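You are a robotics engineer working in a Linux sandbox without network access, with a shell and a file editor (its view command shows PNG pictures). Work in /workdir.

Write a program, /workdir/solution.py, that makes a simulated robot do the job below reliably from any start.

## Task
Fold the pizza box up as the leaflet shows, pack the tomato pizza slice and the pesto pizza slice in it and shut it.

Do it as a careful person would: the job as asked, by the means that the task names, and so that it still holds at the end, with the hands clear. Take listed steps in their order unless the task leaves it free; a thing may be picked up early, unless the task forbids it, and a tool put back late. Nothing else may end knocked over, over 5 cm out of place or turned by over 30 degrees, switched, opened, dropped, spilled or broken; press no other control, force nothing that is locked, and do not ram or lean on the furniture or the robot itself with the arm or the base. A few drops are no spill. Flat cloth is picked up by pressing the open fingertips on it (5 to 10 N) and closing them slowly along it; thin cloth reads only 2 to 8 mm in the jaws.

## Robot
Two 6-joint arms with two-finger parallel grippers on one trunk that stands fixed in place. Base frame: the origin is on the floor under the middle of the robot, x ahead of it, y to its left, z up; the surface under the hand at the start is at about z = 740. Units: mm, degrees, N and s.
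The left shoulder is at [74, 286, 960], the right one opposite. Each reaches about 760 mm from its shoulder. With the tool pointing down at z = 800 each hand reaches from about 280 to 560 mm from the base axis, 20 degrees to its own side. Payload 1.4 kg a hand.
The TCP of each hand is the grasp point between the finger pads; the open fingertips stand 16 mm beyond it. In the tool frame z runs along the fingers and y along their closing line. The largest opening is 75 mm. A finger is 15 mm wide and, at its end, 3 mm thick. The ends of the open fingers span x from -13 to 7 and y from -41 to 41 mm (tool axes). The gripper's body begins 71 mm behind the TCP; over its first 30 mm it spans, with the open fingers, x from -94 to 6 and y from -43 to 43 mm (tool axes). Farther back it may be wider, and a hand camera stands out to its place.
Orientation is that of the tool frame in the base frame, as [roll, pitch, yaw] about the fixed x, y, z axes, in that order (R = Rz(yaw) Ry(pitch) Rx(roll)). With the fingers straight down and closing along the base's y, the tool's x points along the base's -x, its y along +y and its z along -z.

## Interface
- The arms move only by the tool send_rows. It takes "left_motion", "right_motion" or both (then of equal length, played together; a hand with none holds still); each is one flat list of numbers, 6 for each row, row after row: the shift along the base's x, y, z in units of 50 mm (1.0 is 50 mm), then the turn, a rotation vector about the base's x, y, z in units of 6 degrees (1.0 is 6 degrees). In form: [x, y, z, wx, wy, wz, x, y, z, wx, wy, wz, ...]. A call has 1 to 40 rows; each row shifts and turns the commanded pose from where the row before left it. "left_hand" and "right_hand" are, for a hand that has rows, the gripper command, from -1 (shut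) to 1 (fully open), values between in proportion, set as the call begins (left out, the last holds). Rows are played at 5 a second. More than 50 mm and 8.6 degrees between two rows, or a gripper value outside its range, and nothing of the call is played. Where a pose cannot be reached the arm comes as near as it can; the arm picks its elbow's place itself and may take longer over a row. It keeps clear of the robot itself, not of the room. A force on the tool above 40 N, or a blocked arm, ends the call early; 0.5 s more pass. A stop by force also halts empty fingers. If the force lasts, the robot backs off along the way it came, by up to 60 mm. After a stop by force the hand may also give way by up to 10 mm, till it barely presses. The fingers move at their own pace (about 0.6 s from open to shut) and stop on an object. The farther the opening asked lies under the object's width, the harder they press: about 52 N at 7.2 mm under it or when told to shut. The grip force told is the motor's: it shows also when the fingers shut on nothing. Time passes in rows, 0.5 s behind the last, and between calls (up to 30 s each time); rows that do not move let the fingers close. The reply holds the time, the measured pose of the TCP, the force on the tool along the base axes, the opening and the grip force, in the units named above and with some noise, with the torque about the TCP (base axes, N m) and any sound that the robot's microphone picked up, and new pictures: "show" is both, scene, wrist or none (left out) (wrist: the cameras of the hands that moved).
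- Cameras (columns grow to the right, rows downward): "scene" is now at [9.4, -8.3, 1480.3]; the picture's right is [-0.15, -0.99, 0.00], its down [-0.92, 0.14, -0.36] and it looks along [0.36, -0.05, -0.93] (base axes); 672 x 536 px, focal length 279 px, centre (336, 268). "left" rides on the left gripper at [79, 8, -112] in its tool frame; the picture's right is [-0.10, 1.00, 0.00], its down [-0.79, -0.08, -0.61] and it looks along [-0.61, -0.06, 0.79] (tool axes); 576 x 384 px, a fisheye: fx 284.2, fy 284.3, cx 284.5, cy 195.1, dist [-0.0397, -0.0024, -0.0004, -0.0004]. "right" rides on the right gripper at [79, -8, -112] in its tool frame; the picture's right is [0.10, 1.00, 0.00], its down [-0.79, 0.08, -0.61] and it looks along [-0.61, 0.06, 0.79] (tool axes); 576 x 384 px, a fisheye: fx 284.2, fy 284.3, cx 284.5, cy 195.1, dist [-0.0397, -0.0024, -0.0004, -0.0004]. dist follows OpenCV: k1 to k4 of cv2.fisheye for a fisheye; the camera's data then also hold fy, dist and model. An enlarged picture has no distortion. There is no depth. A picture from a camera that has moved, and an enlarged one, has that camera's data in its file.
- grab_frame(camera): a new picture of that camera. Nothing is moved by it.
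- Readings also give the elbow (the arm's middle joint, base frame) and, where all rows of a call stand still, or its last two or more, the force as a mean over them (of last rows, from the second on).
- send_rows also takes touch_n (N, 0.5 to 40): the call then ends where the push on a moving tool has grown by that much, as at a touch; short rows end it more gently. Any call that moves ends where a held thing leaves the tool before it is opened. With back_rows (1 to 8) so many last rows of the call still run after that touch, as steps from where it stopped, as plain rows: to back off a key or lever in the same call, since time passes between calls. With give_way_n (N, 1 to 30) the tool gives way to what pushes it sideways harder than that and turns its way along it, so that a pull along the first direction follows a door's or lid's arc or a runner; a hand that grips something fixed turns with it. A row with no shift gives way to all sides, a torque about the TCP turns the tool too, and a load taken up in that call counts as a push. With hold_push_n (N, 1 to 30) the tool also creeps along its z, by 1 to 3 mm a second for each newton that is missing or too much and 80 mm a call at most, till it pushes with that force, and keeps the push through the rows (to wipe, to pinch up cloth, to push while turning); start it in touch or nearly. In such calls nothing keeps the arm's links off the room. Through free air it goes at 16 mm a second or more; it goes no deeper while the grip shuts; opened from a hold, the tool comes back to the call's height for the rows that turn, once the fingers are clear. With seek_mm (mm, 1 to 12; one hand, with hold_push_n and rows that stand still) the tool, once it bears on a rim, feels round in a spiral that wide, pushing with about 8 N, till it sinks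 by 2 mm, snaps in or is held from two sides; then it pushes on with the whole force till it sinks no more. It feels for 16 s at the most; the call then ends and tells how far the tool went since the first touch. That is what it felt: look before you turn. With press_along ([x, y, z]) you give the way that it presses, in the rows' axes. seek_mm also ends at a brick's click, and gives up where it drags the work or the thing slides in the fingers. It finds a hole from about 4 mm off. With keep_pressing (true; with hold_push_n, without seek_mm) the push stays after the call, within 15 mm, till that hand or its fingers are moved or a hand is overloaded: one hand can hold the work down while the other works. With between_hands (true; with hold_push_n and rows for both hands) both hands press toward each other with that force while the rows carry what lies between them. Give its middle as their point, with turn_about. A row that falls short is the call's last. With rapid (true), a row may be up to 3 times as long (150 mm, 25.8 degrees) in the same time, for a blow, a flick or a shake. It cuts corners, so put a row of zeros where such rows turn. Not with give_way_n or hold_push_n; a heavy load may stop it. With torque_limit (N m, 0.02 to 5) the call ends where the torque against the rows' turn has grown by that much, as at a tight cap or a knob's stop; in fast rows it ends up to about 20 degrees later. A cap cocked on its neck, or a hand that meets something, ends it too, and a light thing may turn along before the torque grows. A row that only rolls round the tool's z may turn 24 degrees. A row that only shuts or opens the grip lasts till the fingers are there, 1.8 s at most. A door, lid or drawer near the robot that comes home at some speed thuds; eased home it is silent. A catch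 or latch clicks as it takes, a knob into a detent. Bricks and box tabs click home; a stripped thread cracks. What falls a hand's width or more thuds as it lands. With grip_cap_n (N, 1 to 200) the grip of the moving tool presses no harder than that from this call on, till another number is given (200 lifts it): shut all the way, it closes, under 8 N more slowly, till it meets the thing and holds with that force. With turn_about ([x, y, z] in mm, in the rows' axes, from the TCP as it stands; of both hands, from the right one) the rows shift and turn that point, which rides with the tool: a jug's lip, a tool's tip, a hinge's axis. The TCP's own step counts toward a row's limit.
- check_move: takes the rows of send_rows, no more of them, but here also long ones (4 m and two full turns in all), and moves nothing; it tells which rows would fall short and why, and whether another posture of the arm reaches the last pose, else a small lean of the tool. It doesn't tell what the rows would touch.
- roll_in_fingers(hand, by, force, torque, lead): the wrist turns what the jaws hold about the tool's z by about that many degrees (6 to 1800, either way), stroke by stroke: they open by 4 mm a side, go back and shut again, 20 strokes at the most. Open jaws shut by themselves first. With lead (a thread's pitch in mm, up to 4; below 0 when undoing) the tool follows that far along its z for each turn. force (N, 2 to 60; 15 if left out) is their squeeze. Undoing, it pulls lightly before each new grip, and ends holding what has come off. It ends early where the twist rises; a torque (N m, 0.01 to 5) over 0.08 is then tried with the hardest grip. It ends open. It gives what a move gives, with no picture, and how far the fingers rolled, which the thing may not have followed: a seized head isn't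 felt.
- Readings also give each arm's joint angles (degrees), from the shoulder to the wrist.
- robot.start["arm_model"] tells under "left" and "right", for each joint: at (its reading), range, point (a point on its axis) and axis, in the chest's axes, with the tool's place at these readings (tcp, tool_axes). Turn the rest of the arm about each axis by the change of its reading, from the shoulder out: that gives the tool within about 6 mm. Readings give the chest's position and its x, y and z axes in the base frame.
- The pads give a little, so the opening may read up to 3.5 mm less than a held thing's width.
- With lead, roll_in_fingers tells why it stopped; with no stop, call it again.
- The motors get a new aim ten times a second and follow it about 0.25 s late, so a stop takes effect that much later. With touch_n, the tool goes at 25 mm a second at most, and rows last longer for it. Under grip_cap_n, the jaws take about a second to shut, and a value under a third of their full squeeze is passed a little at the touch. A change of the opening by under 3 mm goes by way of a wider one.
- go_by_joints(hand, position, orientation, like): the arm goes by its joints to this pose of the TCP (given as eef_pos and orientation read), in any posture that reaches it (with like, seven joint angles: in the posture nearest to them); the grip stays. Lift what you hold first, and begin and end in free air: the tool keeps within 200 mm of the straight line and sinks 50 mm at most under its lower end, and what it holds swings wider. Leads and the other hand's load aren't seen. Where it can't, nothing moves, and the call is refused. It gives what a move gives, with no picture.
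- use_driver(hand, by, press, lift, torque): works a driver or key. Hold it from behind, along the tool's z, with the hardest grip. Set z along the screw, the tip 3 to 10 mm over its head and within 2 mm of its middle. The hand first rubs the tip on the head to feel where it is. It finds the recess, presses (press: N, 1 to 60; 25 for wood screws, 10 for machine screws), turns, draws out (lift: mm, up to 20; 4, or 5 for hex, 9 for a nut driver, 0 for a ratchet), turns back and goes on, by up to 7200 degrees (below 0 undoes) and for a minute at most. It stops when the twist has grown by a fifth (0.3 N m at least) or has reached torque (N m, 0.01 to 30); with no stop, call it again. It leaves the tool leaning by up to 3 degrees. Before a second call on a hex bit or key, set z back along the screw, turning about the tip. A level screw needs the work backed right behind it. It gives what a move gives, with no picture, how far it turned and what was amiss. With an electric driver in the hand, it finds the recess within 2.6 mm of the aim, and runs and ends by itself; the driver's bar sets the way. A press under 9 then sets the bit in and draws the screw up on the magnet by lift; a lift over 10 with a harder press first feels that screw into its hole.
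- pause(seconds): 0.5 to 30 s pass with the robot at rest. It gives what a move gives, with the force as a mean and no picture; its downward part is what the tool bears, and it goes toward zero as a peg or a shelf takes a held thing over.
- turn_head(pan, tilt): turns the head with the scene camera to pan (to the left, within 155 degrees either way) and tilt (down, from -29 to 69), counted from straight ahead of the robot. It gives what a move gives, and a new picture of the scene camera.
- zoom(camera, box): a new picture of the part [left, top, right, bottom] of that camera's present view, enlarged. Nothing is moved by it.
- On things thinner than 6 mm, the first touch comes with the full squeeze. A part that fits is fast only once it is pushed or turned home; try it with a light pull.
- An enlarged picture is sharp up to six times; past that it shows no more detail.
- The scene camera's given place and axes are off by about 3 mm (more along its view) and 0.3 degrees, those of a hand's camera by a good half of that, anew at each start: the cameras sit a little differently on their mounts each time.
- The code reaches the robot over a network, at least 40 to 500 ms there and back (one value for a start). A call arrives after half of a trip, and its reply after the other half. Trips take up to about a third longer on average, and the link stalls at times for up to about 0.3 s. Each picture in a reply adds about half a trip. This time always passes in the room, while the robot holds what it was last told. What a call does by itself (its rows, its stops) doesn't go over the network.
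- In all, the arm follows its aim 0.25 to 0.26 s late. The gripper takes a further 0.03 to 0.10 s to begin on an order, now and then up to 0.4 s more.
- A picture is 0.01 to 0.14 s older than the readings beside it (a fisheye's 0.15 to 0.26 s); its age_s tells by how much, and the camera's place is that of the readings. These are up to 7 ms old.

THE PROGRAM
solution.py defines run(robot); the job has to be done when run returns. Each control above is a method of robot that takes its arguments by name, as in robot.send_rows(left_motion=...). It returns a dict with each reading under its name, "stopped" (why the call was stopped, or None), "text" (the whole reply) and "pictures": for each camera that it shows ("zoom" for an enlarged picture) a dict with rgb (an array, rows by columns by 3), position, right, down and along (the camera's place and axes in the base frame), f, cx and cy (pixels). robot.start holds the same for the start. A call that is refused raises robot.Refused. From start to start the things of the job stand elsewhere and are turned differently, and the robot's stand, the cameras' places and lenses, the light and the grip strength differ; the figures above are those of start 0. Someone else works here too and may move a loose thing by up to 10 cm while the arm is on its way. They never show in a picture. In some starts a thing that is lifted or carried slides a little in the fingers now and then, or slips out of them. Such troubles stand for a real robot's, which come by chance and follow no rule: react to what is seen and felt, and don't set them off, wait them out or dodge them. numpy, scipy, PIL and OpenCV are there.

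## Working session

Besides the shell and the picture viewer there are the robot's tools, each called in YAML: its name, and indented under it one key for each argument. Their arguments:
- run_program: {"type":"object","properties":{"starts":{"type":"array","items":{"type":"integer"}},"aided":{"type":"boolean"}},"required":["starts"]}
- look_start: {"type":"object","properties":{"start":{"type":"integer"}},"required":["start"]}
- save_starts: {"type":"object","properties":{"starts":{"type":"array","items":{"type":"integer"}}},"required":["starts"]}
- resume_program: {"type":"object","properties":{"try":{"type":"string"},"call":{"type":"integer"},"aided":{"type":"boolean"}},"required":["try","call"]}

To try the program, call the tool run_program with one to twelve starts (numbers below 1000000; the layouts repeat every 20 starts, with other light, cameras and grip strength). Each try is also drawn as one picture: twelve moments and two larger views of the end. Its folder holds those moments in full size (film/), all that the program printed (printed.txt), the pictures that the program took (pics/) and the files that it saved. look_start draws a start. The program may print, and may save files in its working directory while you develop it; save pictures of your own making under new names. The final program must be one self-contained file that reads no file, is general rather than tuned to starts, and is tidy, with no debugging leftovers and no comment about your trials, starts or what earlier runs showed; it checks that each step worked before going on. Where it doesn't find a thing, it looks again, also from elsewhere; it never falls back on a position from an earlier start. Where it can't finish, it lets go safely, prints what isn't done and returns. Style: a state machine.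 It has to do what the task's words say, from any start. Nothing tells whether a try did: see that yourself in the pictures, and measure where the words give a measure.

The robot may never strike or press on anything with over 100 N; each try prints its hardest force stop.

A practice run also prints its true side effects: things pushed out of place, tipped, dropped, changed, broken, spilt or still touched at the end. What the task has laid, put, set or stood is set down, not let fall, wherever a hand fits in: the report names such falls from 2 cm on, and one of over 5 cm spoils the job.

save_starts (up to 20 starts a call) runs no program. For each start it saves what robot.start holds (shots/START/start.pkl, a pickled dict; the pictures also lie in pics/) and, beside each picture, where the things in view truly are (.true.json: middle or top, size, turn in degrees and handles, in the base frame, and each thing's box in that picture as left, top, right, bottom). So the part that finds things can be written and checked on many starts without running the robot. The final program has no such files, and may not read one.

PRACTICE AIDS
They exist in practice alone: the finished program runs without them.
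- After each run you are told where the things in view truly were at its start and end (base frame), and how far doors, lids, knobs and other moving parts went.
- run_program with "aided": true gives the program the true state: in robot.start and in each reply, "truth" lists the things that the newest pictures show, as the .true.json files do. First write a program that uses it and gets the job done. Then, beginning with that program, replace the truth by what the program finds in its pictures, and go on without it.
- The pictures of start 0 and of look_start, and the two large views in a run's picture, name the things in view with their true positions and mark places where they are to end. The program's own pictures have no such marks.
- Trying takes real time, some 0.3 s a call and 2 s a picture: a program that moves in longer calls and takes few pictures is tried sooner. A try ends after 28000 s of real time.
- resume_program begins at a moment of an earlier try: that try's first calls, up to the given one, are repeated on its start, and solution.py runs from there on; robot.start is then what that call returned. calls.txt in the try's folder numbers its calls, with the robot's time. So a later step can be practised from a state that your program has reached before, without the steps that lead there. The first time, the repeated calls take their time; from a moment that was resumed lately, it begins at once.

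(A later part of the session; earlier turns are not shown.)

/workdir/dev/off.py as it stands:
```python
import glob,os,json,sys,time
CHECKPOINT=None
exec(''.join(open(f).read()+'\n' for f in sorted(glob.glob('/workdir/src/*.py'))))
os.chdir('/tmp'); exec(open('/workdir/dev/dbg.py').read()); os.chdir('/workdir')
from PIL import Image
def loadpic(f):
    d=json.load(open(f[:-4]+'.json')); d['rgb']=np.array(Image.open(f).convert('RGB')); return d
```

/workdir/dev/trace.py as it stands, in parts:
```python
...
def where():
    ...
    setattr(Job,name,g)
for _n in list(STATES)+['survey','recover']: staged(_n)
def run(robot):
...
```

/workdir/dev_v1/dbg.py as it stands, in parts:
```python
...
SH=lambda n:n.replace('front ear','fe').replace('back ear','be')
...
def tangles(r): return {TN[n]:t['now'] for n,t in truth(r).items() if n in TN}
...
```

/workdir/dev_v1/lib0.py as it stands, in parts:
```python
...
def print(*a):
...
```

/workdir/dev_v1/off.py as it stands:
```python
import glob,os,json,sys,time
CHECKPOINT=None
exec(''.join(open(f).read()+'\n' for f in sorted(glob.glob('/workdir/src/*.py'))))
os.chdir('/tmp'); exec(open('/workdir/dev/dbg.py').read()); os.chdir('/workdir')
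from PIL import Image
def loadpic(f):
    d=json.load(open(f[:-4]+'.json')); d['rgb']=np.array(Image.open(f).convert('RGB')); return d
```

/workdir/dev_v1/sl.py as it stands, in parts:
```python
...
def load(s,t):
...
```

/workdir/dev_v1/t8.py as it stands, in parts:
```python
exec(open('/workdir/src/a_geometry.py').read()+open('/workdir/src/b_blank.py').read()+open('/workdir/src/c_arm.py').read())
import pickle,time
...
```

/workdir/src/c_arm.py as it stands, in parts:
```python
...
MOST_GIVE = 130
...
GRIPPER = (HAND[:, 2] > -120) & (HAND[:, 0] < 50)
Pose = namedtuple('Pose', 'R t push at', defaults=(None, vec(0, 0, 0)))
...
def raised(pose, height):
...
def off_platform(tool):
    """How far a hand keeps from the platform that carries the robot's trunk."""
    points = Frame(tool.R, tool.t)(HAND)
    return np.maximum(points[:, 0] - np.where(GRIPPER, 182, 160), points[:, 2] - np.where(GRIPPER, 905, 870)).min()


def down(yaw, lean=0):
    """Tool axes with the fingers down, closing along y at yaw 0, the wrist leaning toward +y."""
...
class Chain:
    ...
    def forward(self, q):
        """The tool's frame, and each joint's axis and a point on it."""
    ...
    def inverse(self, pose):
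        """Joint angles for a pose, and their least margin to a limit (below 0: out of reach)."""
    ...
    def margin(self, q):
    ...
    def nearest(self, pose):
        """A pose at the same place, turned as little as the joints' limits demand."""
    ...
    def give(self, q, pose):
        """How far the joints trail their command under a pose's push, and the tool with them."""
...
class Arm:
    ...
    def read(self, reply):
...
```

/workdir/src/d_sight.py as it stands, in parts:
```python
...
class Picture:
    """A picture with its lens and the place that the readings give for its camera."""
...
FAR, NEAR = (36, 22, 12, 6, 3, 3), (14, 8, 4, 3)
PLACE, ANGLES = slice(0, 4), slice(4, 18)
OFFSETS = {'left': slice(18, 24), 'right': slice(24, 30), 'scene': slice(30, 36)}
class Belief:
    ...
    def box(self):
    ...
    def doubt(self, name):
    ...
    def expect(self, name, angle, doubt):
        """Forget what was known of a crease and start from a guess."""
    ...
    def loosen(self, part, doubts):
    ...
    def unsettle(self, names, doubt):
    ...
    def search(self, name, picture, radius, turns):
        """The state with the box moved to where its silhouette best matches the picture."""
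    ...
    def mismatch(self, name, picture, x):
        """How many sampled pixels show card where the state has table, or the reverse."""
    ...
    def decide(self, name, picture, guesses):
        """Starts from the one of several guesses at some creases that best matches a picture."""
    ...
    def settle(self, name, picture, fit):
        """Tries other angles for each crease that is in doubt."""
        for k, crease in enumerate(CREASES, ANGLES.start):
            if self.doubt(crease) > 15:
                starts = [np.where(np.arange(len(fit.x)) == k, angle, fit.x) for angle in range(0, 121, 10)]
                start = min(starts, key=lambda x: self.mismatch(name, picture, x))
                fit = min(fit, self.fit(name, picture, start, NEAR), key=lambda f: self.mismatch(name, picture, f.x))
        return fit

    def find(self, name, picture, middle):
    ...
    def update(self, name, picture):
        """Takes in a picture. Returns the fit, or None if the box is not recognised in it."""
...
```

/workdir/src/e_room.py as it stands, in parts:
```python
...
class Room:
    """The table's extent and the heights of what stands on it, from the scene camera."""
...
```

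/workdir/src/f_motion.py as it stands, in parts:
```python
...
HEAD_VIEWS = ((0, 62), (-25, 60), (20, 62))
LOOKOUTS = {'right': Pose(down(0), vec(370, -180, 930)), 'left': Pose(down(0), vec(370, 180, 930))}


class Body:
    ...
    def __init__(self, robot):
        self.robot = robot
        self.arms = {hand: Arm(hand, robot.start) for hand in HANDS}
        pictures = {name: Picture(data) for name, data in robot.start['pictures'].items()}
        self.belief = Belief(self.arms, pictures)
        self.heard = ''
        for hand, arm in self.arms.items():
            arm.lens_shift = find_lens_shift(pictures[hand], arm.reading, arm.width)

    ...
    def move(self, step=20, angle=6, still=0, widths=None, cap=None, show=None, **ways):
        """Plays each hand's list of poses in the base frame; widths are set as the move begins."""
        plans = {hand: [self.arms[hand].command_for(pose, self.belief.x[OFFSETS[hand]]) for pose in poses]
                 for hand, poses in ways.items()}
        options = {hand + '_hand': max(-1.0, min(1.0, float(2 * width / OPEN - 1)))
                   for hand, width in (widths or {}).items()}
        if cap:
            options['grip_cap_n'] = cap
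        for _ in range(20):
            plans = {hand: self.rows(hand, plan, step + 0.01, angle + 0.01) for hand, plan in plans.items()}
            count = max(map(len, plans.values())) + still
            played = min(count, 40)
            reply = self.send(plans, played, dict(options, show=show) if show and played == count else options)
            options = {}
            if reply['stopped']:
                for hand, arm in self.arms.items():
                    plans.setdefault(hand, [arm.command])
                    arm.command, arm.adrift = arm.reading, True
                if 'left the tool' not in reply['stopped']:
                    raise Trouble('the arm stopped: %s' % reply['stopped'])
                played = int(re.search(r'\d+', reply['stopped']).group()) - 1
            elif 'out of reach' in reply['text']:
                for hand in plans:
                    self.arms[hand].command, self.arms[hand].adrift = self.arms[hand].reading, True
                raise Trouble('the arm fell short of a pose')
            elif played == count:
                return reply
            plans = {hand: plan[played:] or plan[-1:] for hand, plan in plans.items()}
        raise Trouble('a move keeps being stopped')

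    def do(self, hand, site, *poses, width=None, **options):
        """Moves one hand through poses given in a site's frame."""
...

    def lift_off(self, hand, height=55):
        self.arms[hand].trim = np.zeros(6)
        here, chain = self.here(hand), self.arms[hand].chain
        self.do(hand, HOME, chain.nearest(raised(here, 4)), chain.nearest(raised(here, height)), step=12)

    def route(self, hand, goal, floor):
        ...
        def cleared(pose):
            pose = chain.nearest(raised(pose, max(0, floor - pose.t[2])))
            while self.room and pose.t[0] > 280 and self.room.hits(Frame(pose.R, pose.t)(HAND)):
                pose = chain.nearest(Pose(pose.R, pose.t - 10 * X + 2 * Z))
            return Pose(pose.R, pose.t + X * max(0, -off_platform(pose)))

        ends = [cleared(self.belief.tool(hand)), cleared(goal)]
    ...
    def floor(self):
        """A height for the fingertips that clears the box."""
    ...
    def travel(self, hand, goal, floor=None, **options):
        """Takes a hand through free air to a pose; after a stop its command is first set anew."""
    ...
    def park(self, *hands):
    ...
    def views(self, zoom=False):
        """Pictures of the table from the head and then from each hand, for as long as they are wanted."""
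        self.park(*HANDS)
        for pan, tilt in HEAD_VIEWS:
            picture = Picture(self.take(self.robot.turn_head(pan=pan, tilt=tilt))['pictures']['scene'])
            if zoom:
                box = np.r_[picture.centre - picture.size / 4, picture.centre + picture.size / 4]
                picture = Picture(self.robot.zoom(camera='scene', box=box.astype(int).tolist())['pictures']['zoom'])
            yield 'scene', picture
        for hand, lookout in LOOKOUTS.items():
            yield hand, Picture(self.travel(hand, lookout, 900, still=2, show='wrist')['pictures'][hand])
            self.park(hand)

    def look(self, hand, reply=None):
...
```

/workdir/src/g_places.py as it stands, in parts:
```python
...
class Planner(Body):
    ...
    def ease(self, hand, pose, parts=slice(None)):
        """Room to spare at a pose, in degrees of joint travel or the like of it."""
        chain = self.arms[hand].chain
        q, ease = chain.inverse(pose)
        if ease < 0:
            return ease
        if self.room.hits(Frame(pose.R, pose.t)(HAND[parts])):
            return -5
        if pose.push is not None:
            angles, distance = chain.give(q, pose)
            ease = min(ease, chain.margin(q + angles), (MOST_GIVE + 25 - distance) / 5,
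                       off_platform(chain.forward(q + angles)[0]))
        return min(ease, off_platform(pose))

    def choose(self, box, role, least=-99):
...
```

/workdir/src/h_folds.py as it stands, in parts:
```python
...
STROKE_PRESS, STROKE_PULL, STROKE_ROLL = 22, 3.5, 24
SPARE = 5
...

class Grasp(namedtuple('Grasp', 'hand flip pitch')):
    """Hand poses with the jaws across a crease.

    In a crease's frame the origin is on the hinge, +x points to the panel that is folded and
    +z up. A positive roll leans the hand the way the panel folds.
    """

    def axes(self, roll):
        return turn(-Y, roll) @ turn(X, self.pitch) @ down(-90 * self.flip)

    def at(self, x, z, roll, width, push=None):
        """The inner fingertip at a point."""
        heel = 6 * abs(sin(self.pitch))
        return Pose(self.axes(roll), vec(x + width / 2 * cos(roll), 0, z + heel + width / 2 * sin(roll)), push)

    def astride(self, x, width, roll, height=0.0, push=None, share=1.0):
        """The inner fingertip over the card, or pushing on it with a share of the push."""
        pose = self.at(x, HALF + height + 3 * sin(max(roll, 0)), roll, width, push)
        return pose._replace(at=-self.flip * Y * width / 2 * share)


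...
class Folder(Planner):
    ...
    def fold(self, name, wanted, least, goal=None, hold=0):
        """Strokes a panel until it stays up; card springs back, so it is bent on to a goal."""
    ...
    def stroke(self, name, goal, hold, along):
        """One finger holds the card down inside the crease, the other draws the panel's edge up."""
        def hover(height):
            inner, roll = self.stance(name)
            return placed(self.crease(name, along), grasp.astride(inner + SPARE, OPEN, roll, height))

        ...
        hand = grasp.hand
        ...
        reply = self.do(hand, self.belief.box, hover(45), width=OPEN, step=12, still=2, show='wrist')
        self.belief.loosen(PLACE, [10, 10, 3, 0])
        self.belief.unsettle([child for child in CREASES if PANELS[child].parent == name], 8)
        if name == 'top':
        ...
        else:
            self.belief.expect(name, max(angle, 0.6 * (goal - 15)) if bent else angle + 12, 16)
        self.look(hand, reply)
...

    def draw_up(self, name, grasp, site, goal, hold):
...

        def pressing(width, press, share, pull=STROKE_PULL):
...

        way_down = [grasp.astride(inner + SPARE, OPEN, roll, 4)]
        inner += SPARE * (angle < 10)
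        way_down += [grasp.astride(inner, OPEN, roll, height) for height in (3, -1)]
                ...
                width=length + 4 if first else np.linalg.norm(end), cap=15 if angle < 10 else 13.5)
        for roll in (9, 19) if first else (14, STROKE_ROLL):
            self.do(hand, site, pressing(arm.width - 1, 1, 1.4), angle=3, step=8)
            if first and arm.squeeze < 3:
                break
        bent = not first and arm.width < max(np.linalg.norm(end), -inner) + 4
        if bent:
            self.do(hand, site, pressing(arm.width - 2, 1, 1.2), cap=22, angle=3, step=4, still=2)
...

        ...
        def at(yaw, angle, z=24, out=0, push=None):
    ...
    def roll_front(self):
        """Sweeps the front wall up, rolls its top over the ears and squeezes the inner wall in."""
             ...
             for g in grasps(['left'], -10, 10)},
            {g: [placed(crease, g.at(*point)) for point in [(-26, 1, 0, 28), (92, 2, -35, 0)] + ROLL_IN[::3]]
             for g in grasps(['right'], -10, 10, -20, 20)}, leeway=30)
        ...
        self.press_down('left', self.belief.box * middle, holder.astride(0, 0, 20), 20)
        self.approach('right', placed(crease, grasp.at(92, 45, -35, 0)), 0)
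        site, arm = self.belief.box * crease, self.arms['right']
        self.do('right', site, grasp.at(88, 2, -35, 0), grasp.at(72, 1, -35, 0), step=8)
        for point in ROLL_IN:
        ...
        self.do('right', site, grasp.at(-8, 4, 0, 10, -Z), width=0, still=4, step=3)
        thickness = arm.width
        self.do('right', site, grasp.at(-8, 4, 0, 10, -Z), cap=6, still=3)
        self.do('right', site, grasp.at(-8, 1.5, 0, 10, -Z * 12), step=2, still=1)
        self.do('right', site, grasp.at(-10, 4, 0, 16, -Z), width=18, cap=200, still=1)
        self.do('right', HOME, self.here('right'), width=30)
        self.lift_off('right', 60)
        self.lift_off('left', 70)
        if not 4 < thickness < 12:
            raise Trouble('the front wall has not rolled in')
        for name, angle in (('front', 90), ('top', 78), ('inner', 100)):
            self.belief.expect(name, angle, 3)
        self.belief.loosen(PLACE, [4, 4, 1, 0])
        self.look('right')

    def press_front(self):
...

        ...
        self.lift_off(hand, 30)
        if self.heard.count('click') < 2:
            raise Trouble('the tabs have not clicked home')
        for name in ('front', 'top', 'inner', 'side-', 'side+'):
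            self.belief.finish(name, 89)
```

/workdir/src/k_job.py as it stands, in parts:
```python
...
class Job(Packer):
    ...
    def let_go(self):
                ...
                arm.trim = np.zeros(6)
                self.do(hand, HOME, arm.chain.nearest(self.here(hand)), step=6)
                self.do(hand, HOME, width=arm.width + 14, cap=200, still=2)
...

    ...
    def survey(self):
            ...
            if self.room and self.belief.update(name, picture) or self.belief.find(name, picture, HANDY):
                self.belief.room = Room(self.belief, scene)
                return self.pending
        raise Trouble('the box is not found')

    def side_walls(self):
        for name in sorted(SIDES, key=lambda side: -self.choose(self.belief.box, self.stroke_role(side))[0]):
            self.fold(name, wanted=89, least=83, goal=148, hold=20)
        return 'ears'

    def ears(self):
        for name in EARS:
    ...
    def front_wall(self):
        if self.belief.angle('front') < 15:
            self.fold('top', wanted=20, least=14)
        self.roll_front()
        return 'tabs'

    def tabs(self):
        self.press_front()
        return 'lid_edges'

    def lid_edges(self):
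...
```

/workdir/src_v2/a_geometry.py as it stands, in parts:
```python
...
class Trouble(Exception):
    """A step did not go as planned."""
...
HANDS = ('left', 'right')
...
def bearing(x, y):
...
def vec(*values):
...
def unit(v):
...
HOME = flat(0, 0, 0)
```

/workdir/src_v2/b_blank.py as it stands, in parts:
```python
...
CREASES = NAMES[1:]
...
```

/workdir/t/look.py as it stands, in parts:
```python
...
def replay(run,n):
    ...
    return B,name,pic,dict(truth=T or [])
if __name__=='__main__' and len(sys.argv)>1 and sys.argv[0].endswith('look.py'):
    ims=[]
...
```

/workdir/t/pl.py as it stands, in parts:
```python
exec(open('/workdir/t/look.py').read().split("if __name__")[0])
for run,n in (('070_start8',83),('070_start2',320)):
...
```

```bash
cd /workdir; cp -r src src_v3; python3 - <<'E'
import re
def sub(f,a,b,n=1):
    s=open('src/'+f).read(); assert s.count(a)>=1,(f,a); assert n!=1 or s.count(a)==1,(f,a,s.count(a)); open('src/'+f,'w').write(s.replace(a,b))
# platform
sub('c_arm.py','np.where(GRIPPER, 182, 160)','np.where(GRIPPER, 190, 165)')
sub('g_places.py','''        if pose.push is not None:
            angles, distance = chain.give(q, pose)
            ease = min(ease, chain.margin(q + angles), (MOST_GIVE + 25 - distance) / 5,
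                       off_platform(chain.forward(q + angles)[0]))
        return min(ease, off_platform(pose))
''','''        command = q - self.belief.x[OFFSETS[hand]]
        if pose.push is not None:
            angles, distance = chain.give(q, pose)
            command = command + angles
            ease = min(ease, chain.margin(command), (MOST_GIVE + 25 - distance) / 5)
        return min(ease, (off_platform(chain.forward(command)[0]) - self.caution) / 2)
''')
sub('f_motion.py',"        self.heard = ''\n","        self.heard, self.caution = '', 0\n")
sub('f_motion.py','''                raise Trouble('the arm fell short of a pose')''','''                self.caution += 6 * ("robot's body" in reply['text'])
                raise Trouble('the arm fell short of a pose')''')
sub('f_motion.py','''    def lift_off(self, hand, height=55):
        self.arms[hand].trim = np.zeros(6)
        here, chain = self.here(hand), self.arms[hand].chain
        self.do(hand, HOME, chain.nearest(raised(here, 4)), chain.nearest(raised(here, height)), step=12)
''','''    def feasible(self, hand, pose):
        """The nearest pose within the joints' limits that keeps off the platform."""
        chain = self.arms[hand].chain
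        pose = chain.nearest(pose)
        command = chain.forward(chain.inverse(pose)[0] - self.belief.x[OFFSETS[hand]])[0]
        return Pose(pose.R, pose.t + X * max(0, self.caution - off_platform(command)))

    def lift_off(self, hand, height=55):
        self.arms[hand].trim = np.zeros(6)
        self.do(hand, HOME, *(self.feasible(hand, raised(self.here(hand), z)) for z in (4, height)), step=12)
''')
sub('f_motion.py','''            return Pose(pose.R, pose.t + X * max(0, -off_platform(pose)))
''','''            return self.feasible(hand, pose)
''')
sub('k_job.py','arm.chain.nearest(self.here(hand))','self.feasible(hand, self.here(hand))')
# lookouts
sub('f_motion.py','''LOOKOUTS = {'right': Pose(down(0), vec(370, -180, 930)), 'left': Pose(down(0), vec(370, 180, 930))}
''','''TABLE_HALVES = {'right': vec(440, -130, 0), 'left': vec(440, 130, 0)}
''')
sub('f_motion.py','''        for hand, lookout in LOOKOUTS.items():
            yield hand, Picture(self.travel(hand, lookout, 900, still=2, show='wrist')['pictures'][hand])
            self.park(hand)
''','''        for hand, middle in TABLE_HALVES.items():
            yield hand, self.overlook(hand, middle)
            self.park(hand)

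    def overlook(self, hand, place):
        """A hand's picture of a place on the table, from high up."""
        shoulder = self.arms[hand].chain.points[0] * (1, 1, 0)
        way = place * (1, 1, 0) - shoulder
        tip = shoulder + unit(way) * np.clip(np.linalg.norm(way) - 70, 280, 440) + 930 * Z
        pose = self.feasible(hand, Pose(down(bearing(*way[:2])), tip))
        return Picture(self.travel(hand, pose, max(900, self.floor()), still=2, show='wrist')['pictures'][hand])
''')
sub('k_job.py','''                self.belief.room = Room(self.belief, scene)
                return self.pending
        raise Trouble('the box is not found')
''','''                self.belief.room = Room(self.belief, scene)
                return 'calibrate'
        raise Trouble('the box is not found')

    def calibrate(self):
        for hand in HANDS[::-1]:
            self.park(*set(HANDS) - {hand})
            self.belief.update(hand, self.overlook(hand, self.belief.box(50 * Y)))
        return self.pending
''')
# strokes
sub('h_folds.py','''        for roll in (9, 19) if first else (14, STROKE_ROLL):
            self.do(hand, site, pressing(arm.width - 1, 1, 1.4), angle=3, step=8)
            if first and arm.squeeze < 3:
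                break
        bent = not first and arm.width < max(np.linalg.norm(end), -inner) + 4
''','''        for roll, cap in zip((9, 19) if first else (14, STROKE_ROLL), (15, 15) if angle < 10 else (11, 8.5)):
            self.do(hand, site, pressing(arm.width - 1, 1, 1.4), cap=cap, angle=3, step=8)
            if first and arm.squeeze < 3:
                break
        closed = max(np.linalg.norm(end), -inner) + 4
        if not first and closed <= arm.width < closed + 12:
            self.do(hand, site, pressing(arm.width - 6, 1, 1.4), cap=12, angle=3, step=8, still=1)
        bent = not first and arm.width < closed
''')
sub('h_folds.py','inner += SPARE * (angle < 10)',"inner += SPARE * (angle < 10 and name != 'top')")
sub('h_folds.py','self.belief.loosen(PLACE, [10, 10, 3, 0])\n        self.belief.unsettle([child','self.belief.loosen(PLACE, [14, 14, 3, 0])\n        self.belief.unsettle([child')
sub('k_job.py','wanted=89, least=83, goal=148','wanted=93, least=87, goal=160')
# front roll
sub('h_folds.py',"(92, 2, -35, 0)]","(95, 2, -35, 0)]")
sub('h_folds.py',"grasp.at(92, 45, -35, 0)","grasp.at(97, 45, -35, 0)")
sub('h_folds.py',"grasp.at(88, 2, -35, 0)","grasp.at(95, 2, -35, 0)")
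sub('h_folds.py','''        thickness = arm.width
''','')
sub('h_folds.py','''        self.do('right', HOME, self.here('right'), width=30)
        self.lift_off('right', 60)
        self.lift_off('left', 70)
        if not 4 < thickness < 12:
            raise Trouble('the front wall has not rolled in')
        for name, angle in (('front', 90), ('top', 78), ('inner', 100)):
            self.belief.expect(name, angle, 3)
        self.belief.loosen(PLACE, [4, 4, 1, 0])
        self.look('right')
''','''        self.do('right', HOME, self.here('right'), width=66, still=2)
        self.lift_off('right', 70)
        self.lift_off('left', 70)
        self.belief.loosen(PLACE, [4, 4, 1, 0])
        self.check_front('right')

    def check_front(self, hand):
        reply = self.move(show='wrist', **{hand: []})
        self.belief.decide(hand, Picture(reply['pictures'][hand]), FRONT_GUESSES)
        self.look(hand, reply)
        if not self.front_in():
            raise Trouble('the front wall has not stayed rolled in')

    def front_in(self):
        return self.belief.angle('front') > 75 and self.belief.angle('top') + self.belief.angle('inner') > 150
''')
sub('h_folds.py','''

class Grasp(''','''FRONT_GUESSES = [dict(front=front, top=top, inner=inner) for front, top, inner in (
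    (90, 78, 100), (53, 43, 16), (52, 22, 70), (15, 25, 80), (25, 15, 5))]


class Grasp(''')
sub('h_folds.py','''        if self.heard.count('click') < 2:
            raise''','''        if self.heard.count('click') < 2:
            self.check_front(hand)
            raise''')
sub('k_job.py','''    def tabs(self):
''','''    def tabs(self):
        if not self.front_in():
            return 'front_wall'
''')
sub('k_job.py','''        if self.belief.angle('front') < 15:
            self.fold('top', wanted=20, least=14)
        self.roll_front()
''','''        if self.belief.angle('front') < 10:
            self.fold('top', wanted=20, least=14)
        if not self.front_in():
            self.roll_front()
''')
# valley search
sub('d_sight.py','''                start = min(starts, key=lambda x: self.mismatch(name, picture, x))
                fit = min(fit, self.fit(name, picture, start, NEAR), key=lambda f: self.mismatch(name, picture, f.x))
        return fit
''','''                starts = [min(starts, key=misfit)] + [fit.x + fit.P[k] / fit.P[k, k] * change for change in (-25, 25)]
                fit = min(fit, *(self.fit(name, picture, start, NEAR) for start in starts), key=lambda f: misfit(f.x))
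        return fit
''')
sub('d_sight.py','''        """Tries other angles for each crease that is in doubt."""
''','''        """Tries other angles for each crease that is in doubt, with the box left or moved to suit."""
        def misfit(x):
            return self.mismatch(name, picture, x)

''')
E
sed -i "s/+\['survey','recover'\]/+['survey','recover','calibrate']/" dev/trace.py
cat > t/relook.py <<'E'
exec(open('/workdir/t/look.py').read().split("if __name__")[0])
for run in sys.argv[1:]:
    out=[]
    for f in sorted(glob.glob('/workdir/runs/%s/look_*.pkl'%run),key=lambda f:int(f.split('_')[-1][:-4])):
        n=int(f.split('_')[-1][:-4]); L=pickle.load(open(f,'rb'))
        d=np.sqrt(np.diag(L[1][1]))[ANGLES]
        if d.max()<15 or L[0]=='scene': continue
        B,name,pic,T=replay(run,n); c=CREASES[d.argmax()]; t=time.time(); g=B.update(name,pic); A=tangles(T)
        out.append('%d %s %.0f/%.0f%s'%(n,SH(c),B.angle(c),A.get(c,-99),'' if g else ' FAIL'))
    print(run,'; '.join(out),'%.1fs'%(time.time()-t))
E
cd t; (python3 relook.py 070_start1 070_start6 070_start7 & python3 relook.py 070_start2 070_start14 070_start8; wait)
```

```text
070_start2 14 side- 10/11; 25 side- 29/27; 36 side- 41/38; 50 side- 87/84; 68 side+ 11/12; 79 side+ 27/26; 93 side+ 84/81; 102 be- 87/88; 111 be+ 89/89; 127 fe- 90/90; 144 fe+ 92/89; 273 inner 20/16 1.4s
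070_start14 14 side- 7/8; 25 side- 18/19; 36 side- 37/31; 50 side- 81/80; 52 fe- 0/-1; 72 side- 88/85; 83 side+ 12/13; 94 side+ 29/28; 108 side+ 84/80; 125 be- 87/89; 134 be+ 88/89; 143 fe- 87/90; 160 fe+ 91/88; 320 top 60/20 1.0s
070_start8 14 side+ 13/14; 25 side+ 31/31; 39 side+ 85/82; 58 side- 6/6; 69 side- 14/17; 80 side- 26/26 0.7s
070_start1 14 side- 9/11; 25 side- 29/29; 39 side- 63/36; 54 side- 72/32; 73 side- 71/54; 94 side- 85/82; 105 side+ 13/13; 116 side+ 27/24; 128 side+ 43/40; 140 side+ 85/74; 151 be- 87/88; 160 be+ 88/89; 169 fe- 89/90; 186 fe+ 90/88; 287 inner 26/71; 290 top 53/22; 324 inner 14/71; 330 inner 14/71; 331 inner 31/71; 334 inner 39/71; 368 inner 52/86; 374 top 50/21 1.5s
070_start6 14 side- 12/13; 25 side- 33/30; 39 side- 85/81; 50 side+ 12/13; 61 side+ 26/26; 72 side+ 43/43; 86 be+ -0/1; 88 be+ 0/1; 96 be- 87/89; 105 be+ 87/89; 114 fe- 87/90; 124 fe+ 92/89; 266 inner 100/75; 280 inner 100/75; 294 inner 100/75 FAIL 3.4s
070_start7 13 side+ 2/0; 24 side+ 6/6; 35 side+ 15/17; 46 side+ 29/29; 47 fe+ 1/0; 48 fe+ 1/0; 57 fe+ 1/0; 58 fe+ 1/0; 59 fe+ 1/0; 71 fe+ 0/-2; 85 side- 4/0 FAIL; 91 side- 5/0 FAIL; 97 side- 5/0 FAIL; 103 side- 4/0 FAIL; 109 side- 5/0 FAIL 1.8s
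```

```bash
cd /workdir/t; cat > d1.py <<'E'
exec(open('/workdir/t/look.py').read().split("if __name__")[0])
for n in (39,54,73):
    B,name,pic,T=replay('070_start1',n); B.loosen(PLACE,[10,10,0,0]); k=ANGLES.start+CREASES.index('side-')
    f=B.fit(name,pic); f=B.settle(name,pic,f); print(n,'fit',f.x[:3],f.x[k],f.agree.sum(),f.judged.sum(),B.mismatch(name,pic,f.x),np.sqrt(f.P[k,k]),(f.P[k]/f.P[k,k])[:3]*25)
    for a in (20,40,60,80):
        x=B.x.copy(); B.x[k]=a; t=time.time(); s=B.search(name,pic,50,range(-6,7,3)); t=time.time()-t; B.x=x
        g=B.fit(name,pic,s,NEAR); print('  ',a,s[:3],B.mismatch(name,pic,s),'->',g.x[:3],g.x[k].round(),g.agree.sum(),g.judged.sum(),B.mismatch(name,pic,g.x),'%.2f'%t)
E
python3 d1.py
```

```text
39 fit [489.5 184.7  17. ] 52.45454113820528 119 140 28 6.086259954772513 [-19.4   6.1   0. ]
   20 [498.  183.7  17.4] 125 -> [493.1 184.1  16.9] 75.0 71 140 463 0.20
   40 [497.3 186.2  17.4] 54 -> [489.5 184.6  17. ] 52.0 117 140 29 0.20
   60 [492.5 184.9  17.4] 174 -> [493.  184.1  16.9] 75.0 71 140 460 0.16
   80 [494.9 185.5  17.4] 589 -> [494.5 183.7  16.9] 80.0 72 134 569 0.20
54 fit [510.2 185.1  17.6] 84.32129907992007 42 126 165 7.5629900561099594 [-22.4   4.9  -0.1]
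   20 [529.7 190.3  19.3] 202 -> [519.8 193.2  17.5] 62.0 92 124 38 0.20
   40 [535.2 194.4  16.3] 163 -> [519.6 193.3  17.5] 62.0 93 127 41 0.19
   60 [526.6 192.   19.3] 96 -> [519.7 193.3  17.5] 62.0 90 122 40 0.20
   80 [520.1 187.5  19.3] 254 -> [518.9 193.4  17.5] 63.0 90 126 42 0.16
73 fit [553.7 194.   14.9] 68.799890557979 109 129 46 4.935835426292145 [-25.8  11.6   0.1]
   20 [545.4 200.8  14.6] 561 -> [548.2 196.2  15. ] 44.0 63 135 417 0.15
   40 [566.8 207.5  14.6] 256 -> [553.8 195.8  16.6] 62.0 66 125 94 0.15
   60 [556.5 206.9  14.6] 221 -> [558.2 192.9  15.8] 61.0 88 133 49 0.19
   80 [545.4 200.8  14.6] 162 -> [553.3 194.2  14.9] 69.0 108 128 47 0.16
```

```bash
cd /workdir; sed -i 's/wanted=93, least=87, goal=160/wanted=94, least=88, goal=160/' src/k_job.py; sed -i 's/if bent else angle + 12, 16)/if bent else angle + 12, 19)/' src/h_folds.py; cat t/plan.py | head -70; cd t; timeout 550 python3 plan.py 6 1 7 0 2>&1 | cut -c1-200
```

```text
exec(open('/workdir/dev/off.py').read())
class Stop(Exception): pass
class Fake:
    Refused=Stop
for s in map(int,sys.argv[1:]):
    f=Fake(); f.start=pickle.load(open('/workdir/shots/%d/start.pkl'%s,'rb')); fn='/workdir/runs/067_start%d/v_scene.pkl'%s
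    j=Job(f); p=Picture((pickle.load(open(fn,'rb')) if os.path.exists(fn) else f.start)['pictures']['scene']); j.belief.find('scene',p,HANDY); j.belief.room=Room(j.belief,p); B=j.belief; out=[]
    if not os.path.exists(fn): j.room.heights[:70]=np.where(j.room.heights[:70]>45,0,j.room.heights[:70]); j.room.heights[:70,110:]=0
    def arrange(*roles,**k):
        t=time.time(); e=min(j.choose(B.box,r)[0] for r in roles); spot=B.box
        if j.walls() and not(k.get('leeway',0)>99 and e>=FAIR) or e<FAIR: e,spot=j.best_spot(roles)
        o=[j.choose(spot,r)[1] for r in roles]; same=apart(spot,B.box)<1
        out.append('%s:%d%s%s%s'%(tag,e,'' if same else '(%d,%d,%d)'%(*spot.t[:2],round(bearing(*spot.R[:2,0]))),''.join(x[0][0] if x else '-' for x in o)+(str(o[0][2]) if tag in SLICES and o[0] else ''),' %ds'%(time.time()-t) if time.time()-t>3 else '')); B.x[:3]=*spot.t[:2],bearing(*spot.R[:2,0]); raise Stop
    j.arrange=arrange
    def go(t,fn,*a,**after):
        global tag; tag=t
        try: fn(*a)
        except Stop: pass
        except Trouble as e: out.append('%s:%s'%(t,e))
    for n in sorted(SIDES, key=lambda side: -j.choose(B.box, j.stroke_role(side))[0]): go(n[0]+n[-1],j.stroke,n,148,0,0); B.expect(n,89,1)
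    for n in EARS: B.expect(n,-18,1)
    for n in EARS: go(SH(n),j.fold_ear,n); B.expect(n,88,1)
    go('top',j.stroke,'top',None,0,0); go('front',j.roll_front)
    for n in('front','top','inner'): B.expect(n,90,1)
    go('tabs',j.press_front)
    for n in('wing-','wing+','flap'): go(n[0]+n[-1],j.stroke,n,148,0,0); B.expect(n,60 if n=='flap' else 95,1)
    go('back',j.raise_back); B.expect('back',37,1)
    T={t['name']:t for fj in glob.glob('/workdir/shots/%d/pics/*.true.json'%s) for t in (lambda d:d if isinstance(d,list) else [v for v in d.values() if isinstance(v,list)][-1])(json.load(open(fj)))}
    try:
        j.slices={k:flat(*T[k+' pizza slice']['centre'][:2],T[k+' pizza slice']['yaw'],752) for k in SLICES}
        for k in SLICES: go(k,j.choose_hold,k); j.slices[k]=B.box*flat(36,2,90,3)
    except KeyError: pass
    go('shut',j.lower_lid)
    print(s,' '.join(out).replace('(345,100,0)','.'),flush=True)
6 s-:7l s+:7.l be-:7(345,100,-10)l be+:7.l fe-:7(360,100,10)l fe+:7.r top:7l front:7lr tabs:7r w-:7l w+:7l fp:7l back:7rl tomato:7r24 pesto:7r12 shut:7rl
1 s-:7l s+:7(390,140,0)l be-:7(390,120,-10)l be+:7l fe-:7(390,140,0)l fe+:7(390,100,-40)l top:7(390,120,-10)l front:7lr tabs:7(390,100,0)r w-:7l w+:7l fp:7l back:7rl tomato:7r24 pesto:7r12 shut:7rl
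7 s+:7r s-:7.l be-:7(330,100,-10)l be+:7(330,100,0)l fe-:7(345,120,10)l fe+:7(330,100,0)r top:7.l front:7lr tabs:7r w-:7l w+:7l fp:7l back:7rl tomato:5r-12 pesto:4r0 shut:7rl
0 s+:7l s-:7.l be-:7(345,100,-10)l be+:7.l fe-:7(360,100,10)l fe+:7.r top:7l front:7lr tabs:7r w-:7l w+:7l fp:7l back:7rl tomato:7r24 pesto:7r12 shut:7rl
```

```bash
cd /workdir; python3 mk.py dev -
```

```text
(no output)
```

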